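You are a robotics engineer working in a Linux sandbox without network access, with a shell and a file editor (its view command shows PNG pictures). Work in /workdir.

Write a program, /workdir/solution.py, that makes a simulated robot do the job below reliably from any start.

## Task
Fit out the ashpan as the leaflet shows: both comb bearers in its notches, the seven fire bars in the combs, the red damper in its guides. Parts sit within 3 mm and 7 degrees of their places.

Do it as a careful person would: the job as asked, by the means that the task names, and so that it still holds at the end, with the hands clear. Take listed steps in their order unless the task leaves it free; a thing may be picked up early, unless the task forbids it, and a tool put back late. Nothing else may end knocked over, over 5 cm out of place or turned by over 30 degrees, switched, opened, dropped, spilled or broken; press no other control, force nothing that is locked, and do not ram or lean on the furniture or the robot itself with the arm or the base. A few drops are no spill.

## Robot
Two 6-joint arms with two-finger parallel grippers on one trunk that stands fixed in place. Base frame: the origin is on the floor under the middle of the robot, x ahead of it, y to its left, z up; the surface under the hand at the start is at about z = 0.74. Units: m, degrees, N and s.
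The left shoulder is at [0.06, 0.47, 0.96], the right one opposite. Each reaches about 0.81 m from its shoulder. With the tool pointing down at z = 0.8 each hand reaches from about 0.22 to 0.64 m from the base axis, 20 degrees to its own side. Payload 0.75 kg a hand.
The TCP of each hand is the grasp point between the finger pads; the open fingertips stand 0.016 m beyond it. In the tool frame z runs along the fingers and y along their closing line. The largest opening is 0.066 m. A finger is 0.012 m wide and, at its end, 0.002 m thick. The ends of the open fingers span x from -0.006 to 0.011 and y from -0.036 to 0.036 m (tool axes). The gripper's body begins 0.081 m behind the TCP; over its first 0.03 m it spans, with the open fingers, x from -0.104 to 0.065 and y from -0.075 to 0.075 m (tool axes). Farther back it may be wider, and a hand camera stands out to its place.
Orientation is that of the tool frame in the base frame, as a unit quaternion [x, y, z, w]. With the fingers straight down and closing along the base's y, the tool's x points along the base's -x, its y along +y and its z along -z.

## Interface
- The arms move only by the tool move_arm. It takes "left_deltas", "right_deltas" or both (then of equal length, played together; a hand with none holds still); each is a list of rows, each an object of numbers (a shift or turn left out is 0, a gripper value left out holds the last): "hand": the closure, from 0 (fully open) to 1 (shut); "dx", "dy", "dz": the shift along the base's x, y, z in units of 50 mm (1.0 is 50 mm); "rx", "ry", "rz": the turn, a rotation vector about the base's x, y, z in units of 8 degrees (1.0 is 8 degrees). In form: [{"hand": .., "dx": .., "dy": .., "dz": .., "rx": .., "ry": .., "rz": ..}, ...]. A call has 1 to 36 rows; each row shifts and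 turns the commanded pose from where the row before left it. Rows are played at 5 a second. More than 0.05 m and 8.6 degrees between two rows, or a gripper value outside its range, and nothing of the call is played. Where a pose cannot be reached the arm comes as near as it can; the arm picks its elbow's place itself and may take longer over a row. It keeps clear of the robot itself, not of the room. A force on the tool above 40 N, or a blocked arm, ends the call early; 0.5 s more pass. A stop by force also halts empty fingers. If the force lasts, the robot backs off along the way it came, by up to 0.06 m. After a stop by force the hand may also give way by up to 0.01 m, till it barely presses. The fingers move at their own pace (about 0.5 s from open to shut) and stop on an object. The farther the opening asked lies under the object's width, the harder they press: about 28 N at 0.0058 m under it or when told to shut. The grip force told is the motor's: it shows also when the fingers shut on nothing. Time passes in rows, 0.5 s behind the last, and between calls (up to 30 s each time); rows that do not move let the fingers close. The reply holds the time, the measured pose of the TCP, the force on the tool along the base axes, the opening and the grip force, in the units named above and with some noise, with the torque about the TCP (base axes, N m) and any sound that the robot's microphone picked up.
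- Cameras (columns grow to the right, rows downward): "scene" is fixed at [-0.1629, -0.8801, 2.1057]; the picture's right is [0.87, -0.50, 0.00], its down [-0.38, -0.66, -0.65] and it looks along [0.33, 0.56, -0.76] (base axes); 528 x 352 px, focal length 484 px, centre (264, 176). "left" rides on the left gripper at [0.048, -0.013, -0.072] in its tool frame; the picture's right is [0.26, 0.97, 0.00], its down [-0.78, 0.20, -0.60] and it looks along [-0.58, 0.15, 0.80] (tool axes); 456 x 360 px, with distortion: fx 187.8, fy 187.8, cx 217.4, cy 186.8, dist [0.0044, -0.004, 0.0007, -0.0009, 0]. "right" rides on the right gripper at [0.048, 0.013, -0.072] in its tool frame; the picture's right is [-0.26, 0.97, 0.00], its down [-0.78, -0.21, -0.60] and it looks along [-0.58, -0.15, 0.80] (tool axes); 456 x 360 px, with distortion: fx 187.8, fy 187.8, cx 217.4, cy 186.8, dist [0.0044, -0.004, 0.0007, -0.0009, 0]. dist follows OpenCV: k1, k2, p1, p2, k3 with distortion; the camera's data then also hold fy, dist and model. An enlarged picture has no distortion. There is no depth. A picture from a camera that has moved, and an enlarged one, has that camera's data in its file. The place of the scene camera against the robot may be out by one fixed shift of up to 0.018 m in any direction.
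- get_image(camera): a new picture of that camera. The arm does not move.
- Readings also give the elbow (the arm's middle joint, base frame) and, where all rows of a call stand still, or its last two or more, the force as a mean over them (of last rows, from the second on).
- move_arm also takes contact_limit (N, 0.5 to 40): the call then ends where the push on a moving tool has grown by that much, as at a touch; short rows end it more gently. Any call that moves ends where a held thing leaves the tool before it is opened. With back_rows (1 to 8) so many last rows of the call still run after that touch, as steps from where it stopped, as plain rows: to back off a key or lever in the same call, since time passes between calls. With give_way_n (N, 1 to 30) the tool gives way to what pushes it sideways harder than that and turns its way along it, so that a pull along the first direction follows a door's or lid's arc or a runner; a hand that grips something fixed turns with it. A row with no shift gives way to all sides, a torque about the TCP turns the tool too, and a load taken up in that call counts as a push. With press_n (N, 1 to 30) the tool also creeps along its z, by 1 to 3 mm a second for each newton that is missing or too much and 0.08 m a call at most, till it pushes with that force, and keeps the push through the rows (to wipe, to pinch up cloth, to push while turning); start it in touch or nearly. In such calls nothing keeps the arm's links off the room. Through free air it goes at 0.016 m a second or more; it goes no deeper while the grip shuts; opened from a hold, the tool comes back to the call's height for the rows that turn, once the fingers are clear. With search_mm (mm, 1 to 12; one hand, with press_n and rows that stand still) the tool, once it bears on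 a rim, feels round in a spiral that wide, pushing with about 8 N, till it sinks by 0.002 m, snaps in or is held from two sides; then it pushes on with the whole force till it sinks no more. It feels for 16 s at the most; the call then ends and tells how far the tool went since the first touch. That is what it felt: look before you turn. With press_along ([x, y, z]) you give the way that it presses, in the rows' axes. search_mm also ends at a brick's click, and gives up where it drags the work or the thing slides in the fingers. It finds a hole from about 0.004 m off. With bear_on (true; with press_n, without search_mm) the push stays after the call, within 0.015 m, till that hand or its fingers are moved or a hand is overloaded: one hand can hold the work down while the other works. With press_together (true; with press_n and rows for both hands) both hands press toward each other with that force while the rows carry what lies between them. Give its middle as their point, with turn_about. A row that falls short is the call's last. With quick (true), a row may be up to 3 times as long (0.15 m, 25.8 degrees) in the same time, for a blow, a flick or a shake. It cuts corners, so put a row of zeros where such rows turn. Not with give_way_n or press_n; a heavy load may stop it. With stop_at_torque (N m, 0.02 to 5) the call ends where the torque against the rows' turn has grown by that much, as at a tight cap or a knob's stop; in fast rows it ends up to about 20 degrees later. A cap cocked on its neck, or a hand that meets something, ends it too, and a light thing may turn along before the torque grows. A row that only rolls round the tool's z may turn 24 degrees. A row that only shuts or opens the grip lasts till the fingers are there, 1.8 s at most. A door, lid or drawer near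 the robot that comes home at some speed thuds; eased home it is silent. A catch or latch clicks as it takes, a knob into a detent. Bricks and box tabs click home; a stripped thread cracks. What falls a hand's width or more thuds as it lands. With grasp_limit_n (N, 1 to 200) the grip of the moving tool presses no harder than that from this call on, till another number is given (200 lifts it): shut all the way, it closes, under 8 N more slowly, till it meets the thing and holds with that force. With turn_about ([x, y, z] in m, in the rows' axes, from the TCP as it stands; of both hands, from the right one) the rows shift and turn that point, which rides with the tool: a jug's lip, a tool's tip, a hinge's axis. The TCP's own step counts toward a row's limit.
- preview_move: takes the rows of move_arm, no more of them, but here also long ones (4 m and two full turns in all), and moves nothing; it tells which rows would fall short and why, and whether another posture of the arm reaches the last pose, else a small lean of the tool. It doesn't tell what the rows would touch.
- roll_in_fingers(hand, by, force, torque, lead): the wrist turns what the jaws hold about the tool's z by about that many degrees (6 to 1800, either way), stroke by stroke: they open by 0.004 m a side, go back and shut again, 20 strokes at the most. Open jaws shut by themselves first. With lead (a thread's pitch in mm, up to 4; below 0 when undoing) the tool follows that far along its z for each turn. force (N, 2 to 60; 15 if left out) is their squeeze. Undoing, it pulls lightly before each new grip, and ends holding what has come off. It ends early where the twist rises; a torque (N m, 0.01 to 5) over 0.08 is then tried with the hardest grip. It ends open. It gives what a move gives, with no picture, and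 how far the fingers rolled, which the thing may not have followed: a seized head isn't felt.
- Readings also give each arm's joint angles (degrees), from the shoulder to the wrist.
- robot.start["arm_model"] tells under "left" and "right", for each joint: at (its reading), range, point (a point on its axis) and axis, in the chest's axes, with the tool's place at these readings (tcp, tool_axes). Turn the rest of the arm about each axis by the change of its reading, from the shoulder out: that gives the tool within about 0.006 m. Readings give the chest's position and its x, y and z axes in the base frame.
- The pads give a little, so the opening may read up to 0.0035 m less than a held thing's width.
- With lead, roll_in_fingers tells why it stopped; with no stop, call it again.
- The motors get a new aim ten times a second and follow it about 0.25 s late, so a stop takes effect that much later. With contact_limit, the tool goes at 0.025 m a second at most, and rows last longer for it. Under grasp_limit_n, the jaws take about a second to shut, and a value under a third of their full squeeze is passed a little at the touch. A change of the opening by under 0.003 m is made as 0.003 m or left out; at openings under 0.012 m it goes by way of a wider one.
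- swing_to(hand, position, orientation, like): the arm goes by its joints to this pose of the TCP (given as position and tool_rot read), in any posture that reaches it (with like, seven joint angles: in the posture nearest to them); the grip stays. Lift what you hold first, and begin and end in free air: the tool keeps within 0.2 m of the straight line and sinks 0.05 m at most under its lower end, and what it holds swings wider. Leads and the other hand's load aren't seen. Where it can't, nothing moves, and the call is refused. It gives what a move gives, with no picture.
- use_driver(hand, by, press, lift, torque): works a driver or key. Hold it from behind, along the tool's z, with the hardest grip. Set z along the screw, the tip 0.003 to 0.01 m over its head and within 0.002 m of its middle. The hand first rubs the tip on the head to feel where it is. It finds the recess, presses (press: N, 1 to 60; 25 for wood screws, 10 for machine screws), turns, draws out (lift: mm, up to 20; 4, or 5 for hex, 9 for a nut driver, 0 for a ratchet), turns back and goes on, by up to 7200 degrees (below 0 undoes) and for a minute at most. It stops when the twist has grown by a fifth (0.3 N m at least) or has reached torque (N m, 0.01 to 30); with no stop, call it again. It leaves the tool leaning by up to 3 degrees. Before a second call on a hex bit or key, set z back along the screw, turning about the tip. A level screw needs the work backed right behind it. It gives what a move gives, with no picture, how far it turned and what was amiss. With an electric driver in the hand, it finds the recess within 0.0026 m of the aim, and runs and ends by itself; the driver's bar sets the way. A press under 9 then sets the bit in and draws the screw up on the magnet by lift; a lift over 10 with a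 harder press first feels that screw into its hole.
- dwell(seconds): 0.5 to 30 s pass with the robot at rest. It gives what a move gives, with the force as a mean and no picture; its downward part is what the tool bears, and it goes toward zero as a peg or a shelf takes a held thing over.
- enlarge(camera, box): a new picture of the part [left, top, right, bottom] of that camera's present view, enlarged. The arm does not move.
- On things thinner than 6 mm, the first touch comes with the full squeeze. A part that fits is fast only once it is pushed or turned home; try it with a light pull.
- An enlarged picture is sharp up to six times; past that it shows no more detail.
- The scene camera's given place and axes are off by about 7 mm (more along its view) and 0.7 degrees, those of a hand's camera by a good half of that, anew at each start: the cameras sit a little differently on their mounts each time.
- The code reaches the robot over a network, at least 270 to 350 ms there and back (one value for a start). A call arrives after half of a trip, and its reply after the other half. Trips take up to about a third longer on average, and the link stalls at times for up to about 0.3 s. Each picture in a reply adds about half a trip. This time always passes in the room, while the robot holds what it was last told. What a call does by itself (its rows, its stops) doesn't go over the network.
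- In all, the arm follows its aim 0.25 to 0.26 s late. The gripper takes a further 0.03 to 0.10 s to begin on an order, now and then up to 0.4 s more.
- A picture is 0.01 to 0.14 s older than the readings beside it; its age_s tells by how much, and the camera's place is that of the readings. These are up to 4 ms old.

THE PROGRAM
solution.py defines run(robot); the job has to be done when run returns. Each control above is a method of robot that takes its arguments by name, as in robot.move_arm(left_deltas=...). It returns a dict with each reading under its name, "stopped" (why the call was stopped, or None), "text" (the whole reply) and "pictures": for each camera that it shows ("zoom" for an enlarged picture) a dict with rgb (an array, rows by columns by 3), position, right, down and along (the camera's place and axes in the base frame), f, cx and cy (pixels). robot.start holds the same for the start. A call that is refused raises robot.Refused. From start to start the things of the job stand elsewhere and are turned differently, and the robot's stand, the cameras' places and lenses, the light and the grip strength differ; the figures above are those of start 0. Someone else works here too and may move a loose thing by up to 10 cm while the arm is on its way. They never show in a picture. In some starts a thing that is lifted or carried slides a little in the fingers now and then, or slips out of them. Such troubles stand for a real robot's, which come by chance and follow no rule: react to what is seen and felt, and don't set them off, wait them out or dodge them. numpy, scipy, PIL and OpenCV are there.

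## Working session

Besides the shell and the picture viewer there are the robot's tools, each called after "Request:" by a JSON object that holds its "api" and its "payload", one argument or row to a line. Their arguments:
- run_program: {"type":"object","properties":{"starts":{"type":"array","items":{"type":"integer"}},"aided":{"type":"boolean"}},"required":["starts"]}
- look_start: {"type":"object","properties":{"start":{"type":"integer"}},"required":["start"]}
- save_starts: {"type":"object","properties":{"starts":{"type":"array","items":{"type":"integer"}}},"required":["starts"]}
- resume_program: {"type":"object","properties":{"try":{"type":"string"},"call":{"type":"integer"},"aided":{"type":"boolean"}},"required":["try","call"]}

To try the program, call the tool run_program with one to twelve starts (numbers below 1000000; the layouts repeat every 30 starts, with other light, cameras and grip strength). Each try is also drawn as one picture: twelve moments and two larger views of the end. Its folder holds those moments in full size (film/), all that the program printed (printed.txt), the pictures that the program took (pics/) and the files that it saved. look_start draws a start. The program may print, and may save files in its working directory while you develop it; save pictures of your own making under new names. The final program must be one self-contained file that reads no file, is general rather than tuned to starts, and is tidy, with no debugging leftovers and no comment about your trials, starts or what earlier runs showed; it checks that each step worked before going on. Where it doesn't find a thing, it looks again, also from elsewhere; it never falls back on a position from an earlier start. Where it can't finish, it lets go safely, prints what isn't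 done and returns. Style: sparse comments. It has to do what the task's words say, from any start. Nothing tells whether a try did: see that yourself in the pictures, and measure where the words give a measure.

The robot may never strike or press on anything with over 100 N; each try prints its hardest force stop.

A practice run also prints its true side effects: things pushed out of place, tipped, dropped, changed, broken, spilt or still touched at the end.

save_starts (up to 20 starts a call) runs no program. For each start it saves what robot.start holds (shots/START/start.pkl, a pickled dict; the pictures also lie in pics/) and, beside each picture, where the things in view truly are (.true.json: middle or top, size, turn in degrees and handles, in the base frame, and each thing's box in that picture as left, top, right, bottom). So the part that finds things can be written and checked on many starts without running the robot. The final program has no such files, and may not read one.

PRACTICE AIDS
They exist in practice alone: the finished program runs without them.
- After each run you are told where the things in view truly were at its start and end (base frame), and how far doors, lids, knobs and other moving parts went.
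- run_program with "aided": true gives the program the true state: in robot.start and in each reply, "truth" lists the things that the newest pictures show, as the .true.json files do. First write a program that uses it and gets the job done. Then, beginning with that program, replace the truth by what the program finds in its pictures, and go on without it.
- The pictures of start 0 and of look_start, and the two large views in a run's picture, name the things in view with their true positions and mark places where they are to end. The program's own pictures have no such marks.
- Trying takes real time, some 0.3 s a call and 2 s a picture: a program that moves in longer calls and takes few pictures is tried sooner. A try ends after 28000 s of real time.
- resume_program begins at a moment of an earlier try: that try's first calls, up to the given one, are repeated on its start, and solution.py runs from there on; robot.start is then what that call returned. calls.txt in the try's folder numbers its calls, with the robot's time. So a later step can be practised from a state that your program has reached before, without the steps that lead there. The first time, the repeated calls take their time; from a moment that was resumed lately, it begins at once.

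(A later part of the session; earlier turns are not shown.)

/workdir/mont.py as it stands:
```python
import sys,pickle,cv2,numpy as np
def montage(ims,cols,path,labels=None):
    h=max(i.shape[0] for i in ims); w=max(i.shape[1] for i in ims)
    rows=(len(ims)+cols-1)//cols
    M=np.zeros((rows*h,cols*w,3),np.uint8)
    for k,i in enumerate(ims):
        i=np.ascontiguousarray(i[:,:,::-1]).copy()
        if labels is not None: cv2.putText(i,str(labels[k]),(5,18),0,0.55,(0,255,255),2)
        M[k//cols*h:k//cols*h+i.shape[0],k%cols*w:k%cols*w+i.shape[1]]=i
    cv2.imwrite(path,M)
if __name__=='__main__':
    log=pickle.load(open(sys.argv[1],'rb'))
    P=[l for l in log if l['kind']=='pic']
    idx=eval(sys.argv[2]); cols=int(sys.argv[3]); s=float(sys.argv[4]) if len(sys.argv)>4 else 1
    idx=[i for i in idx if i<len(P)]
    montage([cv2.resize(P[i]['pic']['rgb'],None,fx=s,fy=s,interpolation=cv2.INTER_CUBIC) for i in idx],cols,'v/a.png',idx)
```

View /workdir/v/a.png

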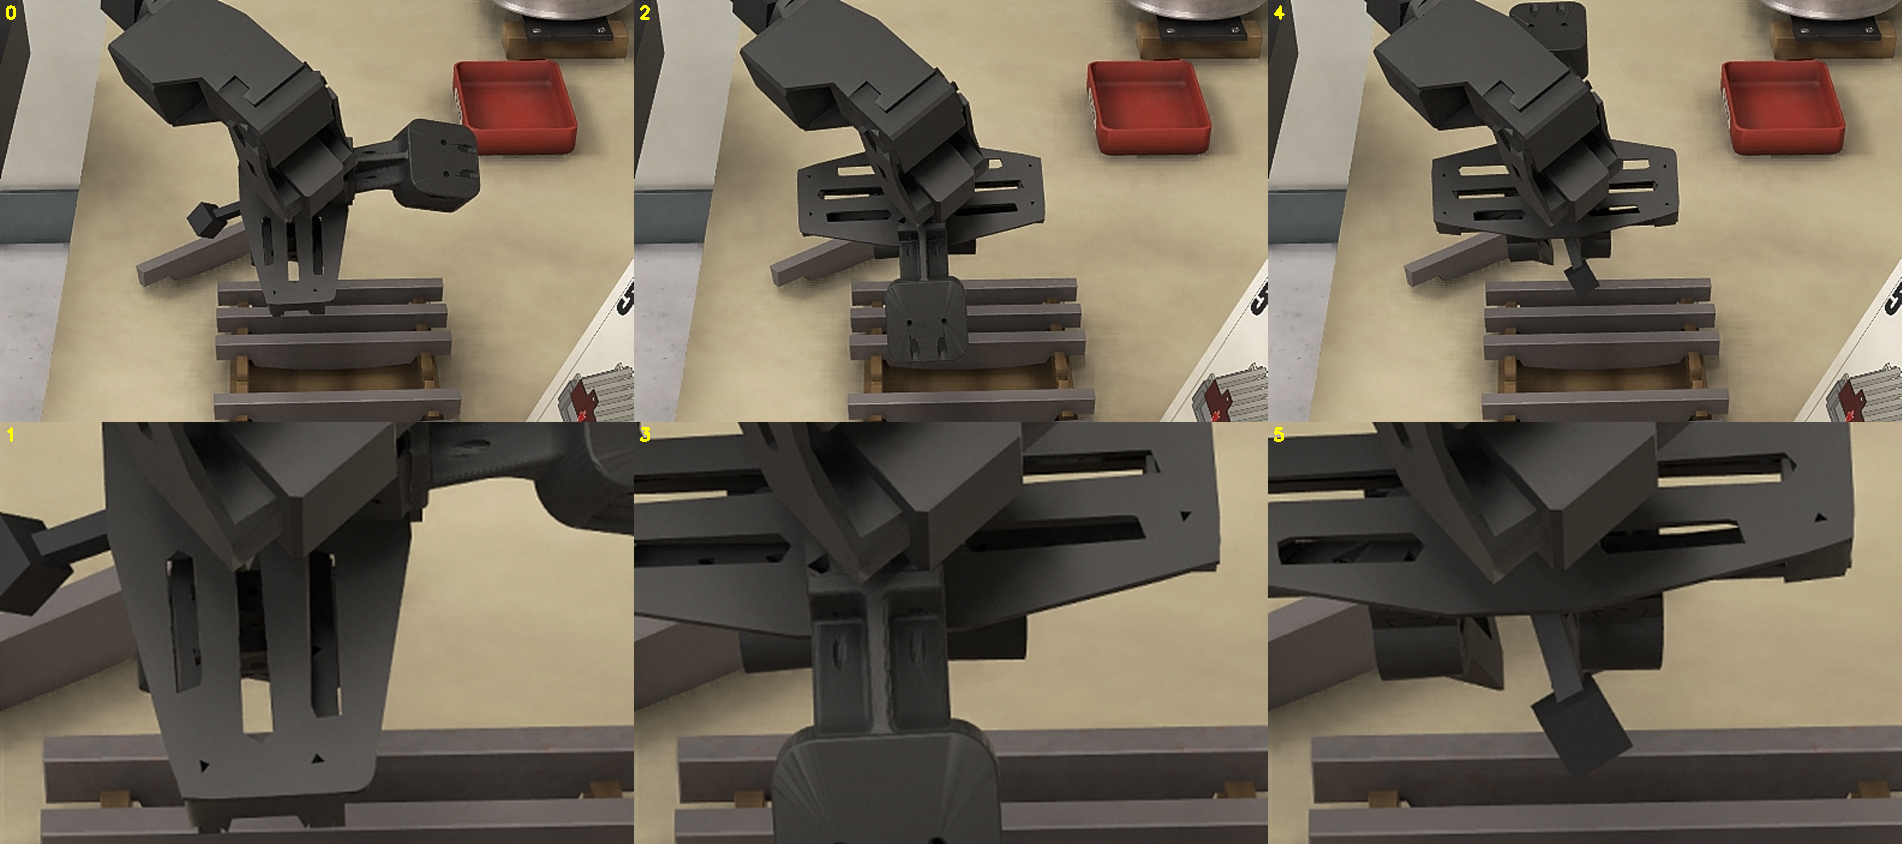

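```bash
cd /workdir && ls -la && ls runs src && cat src/kin.py src/base0.py
```

```text
total 771496
drwxr-xr-x  8 agent agent      4096 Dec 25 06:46 .
drwxr-xr-x 22 root  root       4096 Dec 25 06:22 ..
-rw-r--r--  1 agent agent       701 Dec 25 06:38 an1.py
-rw-r--r--  1 agent agent      1484 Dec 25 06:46 an2.py
-rw-r--r--  1 agent agent 262086316 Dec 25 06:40 ba0.pkl
-rw-r--r--  1 agent agent 263909699 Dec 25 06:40 ba1.pkl
-rw-r--r--  1 agent agent 263910110 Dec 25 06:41 ba2.pkl
-rw-r--r--  1 agent agent      5461 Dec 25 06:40 dev_ba.py
-rw-r--r--  1 agent agent      3745 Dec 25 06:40 dev_ba2.py
-rw-r--r--  1 agent agent       614 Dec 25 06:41 dev_ba3.py
-rw-r--r--  1 agent agent      7867 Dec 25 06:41 dev_cad.py
-rw-r--r--  1 agent agent      1609 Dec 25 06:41 dev_rect.py
-rw-r--r--  1 agent agent       854 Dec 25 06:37 mont.py
drwxr-xr-x  2 agent agent      4096 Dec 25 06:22 pics
drwxr-xr-x  9 agent agent      4096 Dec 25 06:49 runs
drwxr-xr-x 32 agent agent      4096 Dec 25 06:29 shots
-rw-r--r--  1 agent agent      6877 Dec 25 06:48 solution.py
drwxr-xr-x  2 agent agent      4096 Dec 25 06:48 src
drwxr-xr-x  3 agent agent      4096 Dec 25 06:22 start0
-rw-r--r--  1 agent agent       715 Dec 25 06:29 tools_layouts.py
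drwxr-xr-x  2 agent agent      4096 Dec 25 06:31 v
runs:
002_start1
004_start4
005_start4
006_start4
007_start4
008_start4
009_start4

src:
base0.py
e2.py
e3.py
e4.py
kin.py
import numpy as np
from scipy.spatial.transform import Rotation as Rot

def rotm(v):
    return Rot.from_rotvec(v).as_matrix()

def rotv(R):
    return Rot.from_matrix(R).as_rotvec()

def pose(R=None, p=(0, 0, 0)):
    T = np.eye(4)
    if R is not None:
        T[:3, :3] = R
    T[:3, 3] = p
    return T

def inv(T):
    return pose(T[:3, :3].T, -T[:3, :3].T @ T[:3, 3])

def rz(a):
    return rotm([0, 0, a])

class Chain:
    def __init__(self, model, chest):
        use = [i for i, a in enumerate(model['axis']) if np.linalg.norm(a) > 0.5]
        self.use = use
        self.at = np.radians(model['at'])[use]
        self.lim = np.radians(model['range'])[use]
        self.point = np.array(model['point'])[use] @ chest[:3, :3].T + chest[:3, 3]
        ax = np.array(model['axis'])[use] @ chest[:3, :3].T
        self.axis = ax / np.linalg.norm(ax, axis=1)[:, None]
        self.home = chest @ pose(Rot.from_matrix(np.array(model['tool_axes']).T).as_matrix(), model['tcp'])

    def fk(self, q, jac=False):
        Rs = Rot.from_rotvec(self.axis * (q - self.at)[:, None]).as_matrix()
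        R, p, ax, pt = np.eye(3), np.zeros(3), [], []
        for i in range(6):
            ax.append(R @ self.axis[i])
            pt.append(R @ self.point[i] + p)
            p = p + R @ (self.point[i] - Rs[i] @ self.point[i])
            R = R @ Rs[i]
        T = pose(R, p) @ self.home
        if not jac:
            return T
        ax, pt = np.array(ax), np.array(pt)
        return T, np.vstack([np.cross(ax, T[:3, 3] - pt).T, ax.T])

    def ik(self, T, q):
        q = np.array(q, float)
        for _ in range(60):
            F, J = self.fk(q, True)
            e = np.r_[T[:3, 3] - F[:3, 3], rotv(T[:3, :3] @ F[:3, :3].T)]
            if np.abs(e).max() < 1e-6:
                return q, True
            d = np.linalg.solve(J.T @ J + 1e-6 * np.eye(6), J.T @ e)
            q = np.clip(q + d * min(1, 0.4 / np.abs(d).max()), *self.lim.T)
        return q, False
class Arm:
    def __init__(s, robot, side):
        s.robot, s.side = robot, side
        st = robot.start
        s.chain = Chain(st['arm_model'][side], pose(np.array(st['chest axes']).T, st['chest position']))
        s.read(st); s.cmd = s.T.copy(); s.qc = s.chain.ik(s.cmd, s.q)[0]
    def read(s, r):
        s.r = r
        s.T = pose(Rot.from_quat(r[s.side + '_tool_rot']).as_matrix(), r[s.side + '_position'])
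        s.q = np.radians(r[s.side + '_joint angles'])[s.chain.use]
    def rows(s, T, step=0.04, ang=8):
        d = T[:3, 3] - s.cmd[:3, 3]; v = rotv(T[:3, :3] @ s.cmd[:3, :3].T)
        n = max(1, int(np.ceil(max(np.linalg.norm(d) / step, np.degrees(np.linalg.norm(v)) / ang))))
        d = d / n / 0.05; v = np.degrees(v) / n / 8
        s.cmd = T.copy()
        return [dict(dx=d[0], dy=d[1], dz=d[2], rx=v[0], ry=v[1], rz=v[2])] * n
    def play(s, rows, **k):
        for i in range(0, len(rows), 36):
            r = s.robot.move_arm(**{s.side + '_deltas': rows[i:i+36]}, **k); s.read(r)
            if r['stopped']: print('STOP', r['stopped'])
        s.qc, ok = s.chain.ik(s.cmd, s.q)
        LOG.append(dict(kind='move', side=s.side, cmd=s.cmd.copy(), qc=s.qc.copy(), ok=ok, T=s.T.copy(), q=s.q.copy(), r={k:v for k,v in r.items() if k!='pictures'}))
        return r
    def go(s, T, step=0.04, ang=8, wait=1, **k):
        return s.play(s.rows(T, step, ang) + [{}] * wait, **k)
    def pic(s, box=None, tag=''):
        return pic(s.robot, s.side, box, tag, s)
LOG = []
def pic(robot, cam, box=None, tag='', arm=None):
    if box is None:
        r = robot.get_image(camera=cam); p = r['pictures'][cam]
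    else:
        r = robot.enlarge(camera=cam, box=[int(b) for b in box]); p = r['pictures']['zoom']
    LOG.append(dict(kind='pic', cam=cam, pic=p, tag=tag, truth=r.get('truth'), T=None if arm is None else arm.T.copy(), q=None if arm is None else arm.q.copy(), gap=None if arm is None else arm.r[cam+'_finger_gap']))
    return p
def tool(p, yaw, pitch=0, roll=0):
    # yaw: direction in which the camera looks; pitch > 0 leans the fingers that way
    return pose(rz(np.radians(yaw)) @ rotm([np.radians(roll),0,0]) @ rotm([0, -np.radians(pitch), 0]) @ np.diag([-1., 1, -1]), p)
def save():
    import pickle; pickle.dump(LOG, open('log.pkl', 'wb'))
```

```bash
cd /workdir && cat dev_cad.py dev_ba.py
```

```text
import numpy as np, sys, cv2, pickle
sys.path.insert(0,'src')
from kin import *
from scipy.spatial import ConvexHull
from mont import montage

def box(x0,x1,y0,y1,z0,z1):
    return np.array([[x,y,z] for x in (x0,x1) for y in (y0,y1) for z in (z0,z1)],float)
def prism_x(prof,y0,y1):   # profile in (x,z)
    return np.array([[x,y,z] for x,z in prof for y in (y0,y1)],float)
def prism_y(prof,x0,x1):   # profile in (y,z)
    return np.array([[x,y,z] for y,z in prof for x in (x0,x1)],float)
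def mirror(v,ax):
    v=v.copy(); v[:,ax]*=-1; return v

P0=dict(W=81,Lh=91,t=3,H=50,fl=3,ny=66,nw=4.6,nd=6,nc=2,ncz=2,tf=3,wx=48,wz0=12,wz1=36,gx0=50,gx1=58,gx2=64,gy1=5,gy2=7,gz=40,sill=5,
  bl=85,bw=6,bw2=4,bh=12,bx0=61,bx1=58,bz1=20,bz=28,
  cl=88,ct=4,cH=25,cz=12,cx0=77,cx1=74,cp=21,cs=5.5,cd=7,cc=1.5,ccz=2.5,
  dl=57,dt=1.5,dh=44,dH=68,dx=16,dc=3)
def pan(p):
    W,L,t,H=p['W'],p['Lh'],p['t'],p['H']; z=H-p['nd']; ny,nw,nc,ncz=p['ny'],p['nw'],p['nc'],p['ncz']
    half=[box(W-t,W,-L,L,0,z),
      prism_y([(-ny+nw,z),(ny-nw,z),(ny-nw,H-ncz),(ny-nw-nc,H),(-ny+nw+nc,H),(-ny+nw,H-ncz)],W-t,W)]
    e=prism_y([(ny+nw,z),(L,z),(L,H),(ny+nw+nc,H),(ny+nw,H-ncz)],W-t,W)
    half+=[e,mirror(e,1),box(p['wx'],W-t,-L,-L+p['tf'],p['wz0'],p['wz1']),
      box(p['gx1'],p['gx2'],-L-p['gy1'],-L,p['sill'],p['gz']),box(p['gx0'],p['gx2'],-L-p['gy2'],-L-p['gy1'],p['sill'],p['gz'])]
    return half+[mirror(h,0) for h in half]+[box(-W+t,W-t,-L+p['tf'],L-t,0,p['fl']),box(-W+t,W-t,L-t,L,0,H),
      box(-W+t,W-t,-L,-L+p['tf'],0,p['wz0']),box(-W+t,W-t,-L,-L+p['tf'],p['wz1'],H),box(-p['gx2'],p['gx2'],-L-p['gy2'],-L,0,p['sill'])]
def bar(p):   # origin: middle of the top
    w=lambda z:p['bw']+(p['bw2']-p['bw'])*z/p['bz']
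    pts=lambda prof:np.array([[s*x,t*w(z),-z] for x,z in prof for s in(1,-1) for t in (1,-1)])
    return [pts([(p['bl'],0),(p['bl'],p['bh'])]),pts([(p['bx0'],p['bh']),(p['bx1'],p['bz1']),(p['bx1']/2,p['bz1']*.25+p['bz']*.75),(3,p['bz'])])]
def comb(p):
    t,d,s,c,cz=p['ct'],p['cd'],p['cs'],p['cc'],p['ccz']; cp=p['cp']
    out=[prism_x([(-p['cx0'],-p['cz']),(p['cx0'],-p['cz']),(p['cx1'],-p['cH']),(-p['cx1'],-p['cH'])],-t,t),box(-p['cl'],p['cl'],-t,t,-p['cz'],-d)]
    for k in range(-3,3):
        a,b=k*cp+s,(k+1)*cp-s
        out.append(prism_x([(a,-d),(b,-d),(b,-cz),(b-c,0),(a+c,0),(a,-cz)],-t,t))
    a=3*cp+s
    e=prism_x([(a,-d),(p['cl'],-d),(p['cl'],0),(a+c,0),(a,-cz)],-t,t)
    return out+[e,mirror(e,0)]
def damper(p):
    l,t,c=p['dl'],p['dt'],p['dc']; z=p['dh']-p['dH']; H=p['dH']
    return [prism_x([(-l,z),(l,z),(l,-H+c),(l-c,-H),(-l+c,-H),(-l,-H+c)],-t,t),box(-p['dx'],p['dx'],-t,t,z,0)]

class Shape:
    def __init__(s,pieces):
        pieces=[p/1000 for p in pieces]
        planes=[];cand=[];off=0
        for v in pieces:
            eq=ConvexHull(v).equations
            eq=eq[np.unique(eq.round(5),axis=0,return_index=True)[1]]
            planes.append(eq)
            on=np.abs(v@eq[:,:3].T+eq[:,3])<1e-7
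            for i in range(len(v)):
                for j in range(i):
                    if (on[i]&on[j]).sum()>=2 and np.linalg.norm(v[i]-v[j])>1e-5: cand.append((off+i,off+j))
            off+=len(v)
        k=max(map(len,planes))
        s.planes=np.array([np.vstack([e]+[e[:1]]*(k-len(e))) for e in planes])
        s.V=np.vstack(pieces)
        s.lo,s.hi=s.V.min(0),s.V.max(0)
        I,J,Tt=[],[],[]
        ang=(np.arange(24)+.37)*np.pi/12
        seen=set()
        for i,j in cand:
            a,b=s.V[i],s.V[j]; L=np.linalg.norm(b-a); d=(b-a)/L
            n=max(1,int(round(L/0.002))); t=(np.arange(n)+.5)/n
            u=np.cross(d,[.3,.5,.8]);u/=np.linalg.norm(u);w=np.cross(d,u)
            ring=5e-5*(np.cos(ang)[:,None]*u+np.sin(ang)[:,None]*w)
            pts=a+t[:,None]*(b-a)
            c=s.inside((pts[:,None]+ring).reshape(-1,3)).reshape(n,24).sum(1)
            for tt,cc,pp in zip(t,c,pts):
                key=tuple((pp*1e4).round().astype(int))
                if cc<24 and abs(cc-12)>1 and key not in seen:
                    seen.add(key); I.append(i);J.append(j);Tt.append(tt)
        s.I,s.J,s.t=np.array(I),np.array(J),np.array(Tt)
        s.P=s.points(s.V); s.D=s.V[s.J]-s.V[s.I]; s.D/=np.linalg.norm(s.D,axis=1)[:,None]
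    def points(s,V): return V[s.I]+s.t[:,None]*(V[s.J]-V[s.I])
    def inside(s,P):
        return ((s.planes[:,:,:3]@P.T+s.planes[:,:,3:]).max(1)<1e-9).any(0)
    def cast(s,o,d):
        num=-(s.planes[:,:,:3]@o+s.planes[:,:,3])[:,:,None]
        den=s.planes[:,:,:3]@d.T
        with np.errstate(all='ignore'):
            t=num/den
        tin=np.where(den<0,t,-np.inf).max(1); tout=np.where(den>=0,t,np.inf).min(1)
        return np.where((tin<tout)&(tin>0),tin,np.inf).min(0)

def campose(p): return pose(Rot.from_matrix(np.array([p['right'],p['down'],p['along']]).T).as_matrix(),p['position'])
def project(p,Pc):
    x=Pc[:,:2]/np.maximum(Pc[:,2:],1e-3)
    if 'dist' in p:
        k1,k2,p1,p2,k3=p['dist']; r=np.minimum((x**2).sum(1),4); a,b=x.T
        g=1+k1*r+k2*r*r
        x=np.c_[a*g+2*p1*a*b+p2*(r+2*a*a),b*g+p1*(r+2*b*b)+2*p2*a*b]
    return x*p['f']+[p['cx'],p['cy']]
def visible(bodies,Tc,k):
    sh,T=bodies[k]; Pw=sh.P@T[:3,:3].T+T[:3,3]; o=Tc[:3,3]
    d=Pw-o; L=np.linalg.norm(d,axis=1); d/=L[:,None]
    vis=np.ones(len(Pw),bool)
    for s2,T2 in bodies:
        Ti=inv(T2); idx=np.flatnonzero(vis)
        vis[idx]&=s2.cast(Ti[:3,:3]@o+Ti[:3,3],d[idx]@Ti[:3,:3].T)>L[idx]-2e-4
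    return vis&((Pw-o)@Tc[:3,2]>0.02)
def draw(p,Tc,bodies,s=2):
    im=cv2.resize(p['rgb'],None,fx=s,fy=s,interpolation=cv2.INTER_CUBIC)
    for k,(sh,T) in enumerate(bodies):
        v=visible(bodies,Tc,k); M=inv(Tc)@T
        for u in project(p,sh.P[v]@M[:3,:3].T+M[:3,3])*s:
            if 0<=u[0]<im.shape[1] and 0<=u[1]<im.shape[0]: im[int(u[1]),int(u[0])]=(0,255,0); im[int(u[1]),max(0,int(u[0])-1)]=(0,255,0)
    return im
def world(truth,S):
    B=[]
    for t in truth:
        R=rz(np.radians(t['yaw'])); c=np.array(t['centre'])
        if t['name']=='ashpan': B.append(('pan',pose(R,c+R@[0,0.0035,-0.025])))
        elif t['name']=='fire bar': B.append(('bar',pose(R,c+[0,0,.014])))
        elif t['name']=='comb bearer': B.append(('comb',pose(R,[c[0],c[1],t['foot_top_z'][1]])))
        elif t['name']=='damper slide': B.append(('damper',pose(R,c+[0,0,.034])))
    return B
FN=dict(pan=pan,bar=bar,comb=comb,damper=damper)
if __name__=='__main__':
    log=pickle.load(open('runs/007_start4/log.pkl','rb'))
    S={k:Shape(f(P0)) for k,f in FN.items()}
    B=[(S[k],T) for k,T in world(log[0]['start']['truth'],S)]
    P=[l for l in log if l['kind']=='pic']
    montage([draw(P[i]['pic'],campose(P[i]['pic']),B,1) for i in (0,3,6,9,18,21,27,36,39,42,51,54)],4,'v/a.png')
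P0.update(rW=75,rL=87,rb=8,rx0=64,rx1=72,rH=32,rs=26,rw=6,rc=2,rl=82,kx=40,ky0=2.5,ky1=10,kH=20,rw2=5,rs2=35)
def rack(p,mixed=False):
    out=[box(-p['rW'],p['rW'],-p['rL'],p['rL'],0,p['rb'])]; H,s,c=p['rH'],p['rs'],p['rc']
    r=[box(p['rx0'],p['rx1'],-p['rl'],p['rl'],p['rb'],s)]
    for k in range(-3,3):
        a,b=k*33+p['rw'],(k+1)*33-p['rw']; ca=cb=c
        if k==-3: a,ca=-p['rl'],.01
        if k==2: b,cb=p['rl'],.01
        r.append(prism_y([(a,s),(b,s),(b,H-c),(b-cb,H),(a+ca,H),(a,H-c)],p['rx0'],p['rx1']))
    return out+r+[mirror(x,0) for x in r]
FN['rack']=rack
P0.update(cs2=5.75,rH=28,rs=23,rx0=63,rx1=71,rw=5,rc=1.5,rl=80,rL=85,gz2=44)
def comb(p):
    t,d,s,c,cz,s2=p['ct'],p['cd'],p['cs'],p['cc'],p['ccz'],p['cs2']; cp=p['cp']
    out=[prism_x([(-p['cx0'],-p['cz']),(p['cx0'],-p['cz']),(p['cx1'],-p['cH']),(-p['cx1'],-p['cH'])],-t,t),box(-p['cl'],p['cl'],-t,t,-p['cz'],-d)]
    for k in range(-3,3):
        a,b=k*cp,(k+1)*cp
        out.append(prism_x([(a+s,-d),(b-s,-d),(b-s2,-cz),(b-s2-c,0),(a+s2+c,0),(a+s2,-cz)],-t,t))
    a=3*cp
    e=prism_x([(a+s,-d),(p['cl'],-d),(p['cl'],0),(a+s2+c,0),(a+s2,-cz)],-t,t)
    return out+[e,mirror(e,0)]
FN['comb']=comb
from dev_cad import *
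from scipy.ndimage import gaussian_filter1d, maximum_filter1d
import scipy.sparse as sp
rng=np.random.default_rng(0)
class Pic:
    def __init__(s,p,mask=None):
        s.p=p; s.T0=campose(p)
        im=p['rgb'].astype(np.float32)
        s.lin=cv2.GaussianBlur(im,(0,0),0.7)
        s.log=cv2.GaussianBlur(np.log(im+25),(0,0),0.9)
        s.mask=np.ones(im.shape[:2],bool) if mask is None else mask
def sample(img,u):
    sh=u.shape[:-1]; u=u.reshape(-1,2).astype(np.float32); n=len(u); pad=-n%1024
    u=np.vstack([u,np.zeros((pad,2),np.float32)]).reshape(-1,1024,2)-.5
    return cv2.remap(img,u,None,cv2.INTER_LINEAR,borderMode=cv2.BORDER_REPLICATE).reshape(-1,3)[:n].reshape(*sh,3)
def edges(pic,Tc,bodies,use=None):
    out=[]
    for k,(sh,T) in enumerate(bodies):
        if use is not None and k not in use: continue
        M=inv(Tc)@T; Pc=sh.P@M[:3,:3].T+M[:3,3]; u=project(pic.p,Pc)
        h,w=pic.mask.shape
        ok=(Pc[:,2]>.02)&(u[:,0]>3)&(u[:,0]<w-3)&(u[:,1]>3)&(u[:,1]<h-3)
        if not ok.any(): continue
        ok[ok]=pic.mask[u[ok,1].astype(int),u[ok,0].astype(int)]
        ok&=visible(bodies,Tc,k)
        idx=np.flatnonzero(ok); Pc=Pc[idx];u=u[idx]
        t=project(pic.p,Pc+sh.D[idx]@M[:3,:3].T*1e-3)-u; ln=np.linalg.norm(t,axis=1); t/=ln[:,None]
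        n=np.c_[-t[:,1],t[:,0]]
        g=np.c_[n,-(n*Pc[:,:2]).sum(1)/Pc[:,2]]*(pic.p['f']/Pc[:,2:])@Tc[:3,:3].T
        out.append(dict(k=np.full(len(idx),k),idx=idx,u=u,n=n,t=t,g=g,Pw=Pc@Tc[:3,:3].T+Tc[:3,3],w=np.minimum(1,ln*2/4)))
    if not out: return None
    E={k:np.concatenate([o[k] for o in out]) for k in out[0]}
    # crowding
    from scipy.spatial import cKDTree
    tr=cKDTree(E['u']); pr=tr.query_pairs(6,output_type='ndarray'); E['crowd']=np.zeros(len(E['u']),bool)
    if len(pr):
        a,b=pr.T; off=np.abs(((E['u'][a]-E['u'][b])*E['n'][a]).sum(1)); par=np.abs((E['n'][a]*E['n'][b]).sum(1))>.9
        bad=par&(off>.3)&(off<3); E['crowd'][a[bad]]=True;E['crowd'][b[bad]]=True
    return E
def profiles(img,E,R,half=2):
    s=np.arange(-R-1,R+2); a=np.linspace(-half,half,3)
    u=E['u'][:,None,None]+s[None,:,None,None]*E['n'][:,None,None]+a[None,None,:,None]*E['t'][:,None,None]
    v=sample(img,u)
    gn=np.linalg.norm((v[:,2:]-v[:,:-2]).mean(2),axis=-1)/2
    gt=np.linalg.norm(v[:,1:-1,2]-v[:,1:-1,0],axis=-1)/(2*half)
    return gn,gt
def move(T,d,c):
    R=rotm(d[3:]); return pose(R,c+d[:3]-R@c)@T
def coarse(pic,Tc,bodies,c,sig,R=40):
    E=edges(pic,Tc,bodies); sel=rng.random(len(E['u']))<E['w']*min(1,700/E['w'].sum()); E={k:v[sel] for k,v in E.items()}
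    gn,gt=profiles(pic.log,E,R); S=np.maximum(0,gn**2-6*gt**2)/(gn**2+.03**2)*(gn>=maximum_filter1d(gn,3,axis=1))
    J=-np.c_[E['g'],np.cross(E['Pw']-c,E['g'])]
    X=rng.normal(size=(3000,6))*sig; sp_=1
    for b in (6,4,3,2,1.5,1,1):
        D=np.max([np.roll(S,k,1)*np.exp(-.5*(k/b)**2) for k in range(-int(2*b),int(2*b)+1)],0); D-=D.mean(1,keepdims=True); D[:,[0,-1]]=0
        H=np.linalg.inv(J.T@J/len(J)/b**2*6+np.diag(1/sig**2)); Lc=np.linalg.cholesky(H)
        for it in range(3):
            o=np.clip(np.rint(X@J.T+R),0,2*R).astype(int)
            sc=D[np.arange(len(J)),o].mean(1)-.002*((X/sig)**2).sum(1)
            top=np.argsort(-sc)[:60]; best=X[top[0]]
            X=np.vstack([X[top],np.repeat(X[top],12,0)+rng.normal(size=(720,6))@Lc.T])
    return move(Tc,best,c),sc.max()
def match(pic,E,r):
    R=int(np.ceil(r))+1
    gn,gt=profiles(pic.lin,E,R,1.5)
    pk=(gn[:,1:-1]>=gn[:,2:])&(gn[:,1:-1]>gn[:,:-2])&(gn[:,1:-1]>2.5*gt[:,1:-1])&(gn[:,1:-1]>2.5)
    with np.errstate(all='ignore'):
        off=np.arange(-R+1,R)+.5*(gn[:,:-2]-gn[:,2:])/(gn[:,:-2]-2*gn[:,1:-1]+gn[:,2:])
    off=np.where(pk,off,99)
    sc=pk*gn[:,1:-1]/(gn[:,1:-1]+8)*np.maximum(0,1-(off/r)**2)**2
    j=sc.argmax(1); i=np.arange(len(j))
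    return np.where(sc[i,j]>0,off[i,j],0),sc[i,j]*E['w']*np.where(E['crowd'],.15,1)
def fingermask(P,cam):
    ims=np.array([l['pic']['rgb'].max(2) for l in P if l['cam']==cam and 'dist' in l['pic']])
    m=(np.percentile(ims,85,axis=0)<75).astype(np.uint8); m=cv2.morphologyEx(m,cv2.MORPH_OPEN,np.ones((3,3)))
    n,lab,st,_=cv2.connectedComponentsWithStats(m); out=np.zeros_like(m)
    for k in range(1,n):
        if st[k,4]>3000: cv2.fillConvexPoly(out,cv2.convexHull(np.argwhere(lab==k)[:,::-1].astype(np.int32)),1)
    return cv2.dilate(out,np.ones((9,9)))
def zmask(m,p0,p):
    s=p['f']/p0['f']; A=np.array([[s,0,p['cx']-s*p0['cx']],[0,s,p['cy']-s*p0['cy']]])
    return cv2.warpAffine(m,A,p['rgb'].shape[1::-1])==0
if __name__=='__main__':
    log=pickle.load(open('runs/007_start4/log.pkl','rb'))
    S={k:Shape(f(P0)) for k,f in FN.items()}
    W=world(log[0]['start']['truth'],S); B=[(S[k],T) for k,T in W]
    P=[l for l in log if l['kind']=='pic']
    fm={c:fingermask(P,c) for c in('left','right')}
    views=[];ims=[]
    for i in range(0,len(P),3):
        pics=[Pic(P[i+j]['pic'],zmask(fm[P[i]['cam']],P[i]['pic'],P[i+j]['pic'])) for j in range(3)]
        Tc=pics[0].T0; c=P[i]['T'][:3,3]
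        Tc,sc=coarse(pics[0],Tc,B,c,np.r_[[.005]*3,[.04]*3]); Tc,sc=coarse(pics[0],Tc,B,c,np.r_[[.002]*3,[.012]*3],20)
        Ed=Tc@inv(pics[0].T0)
        print(i,round(sc,2),((Ed@P[i]['T'])[:3,3]-c).round(4)*1e3,np.degrees(rotv(Ed[:3,:3])).round(1))
        views.append(dict(pics=pics,E=Ed,l=P[i])); ims.append(draw(pics[0].p,Tc,B,1))
    pickle.dump((views,W),open('ba0.pkl','wb'))
    montage(ims,4,'v/a.png',range(0,99,3))
```

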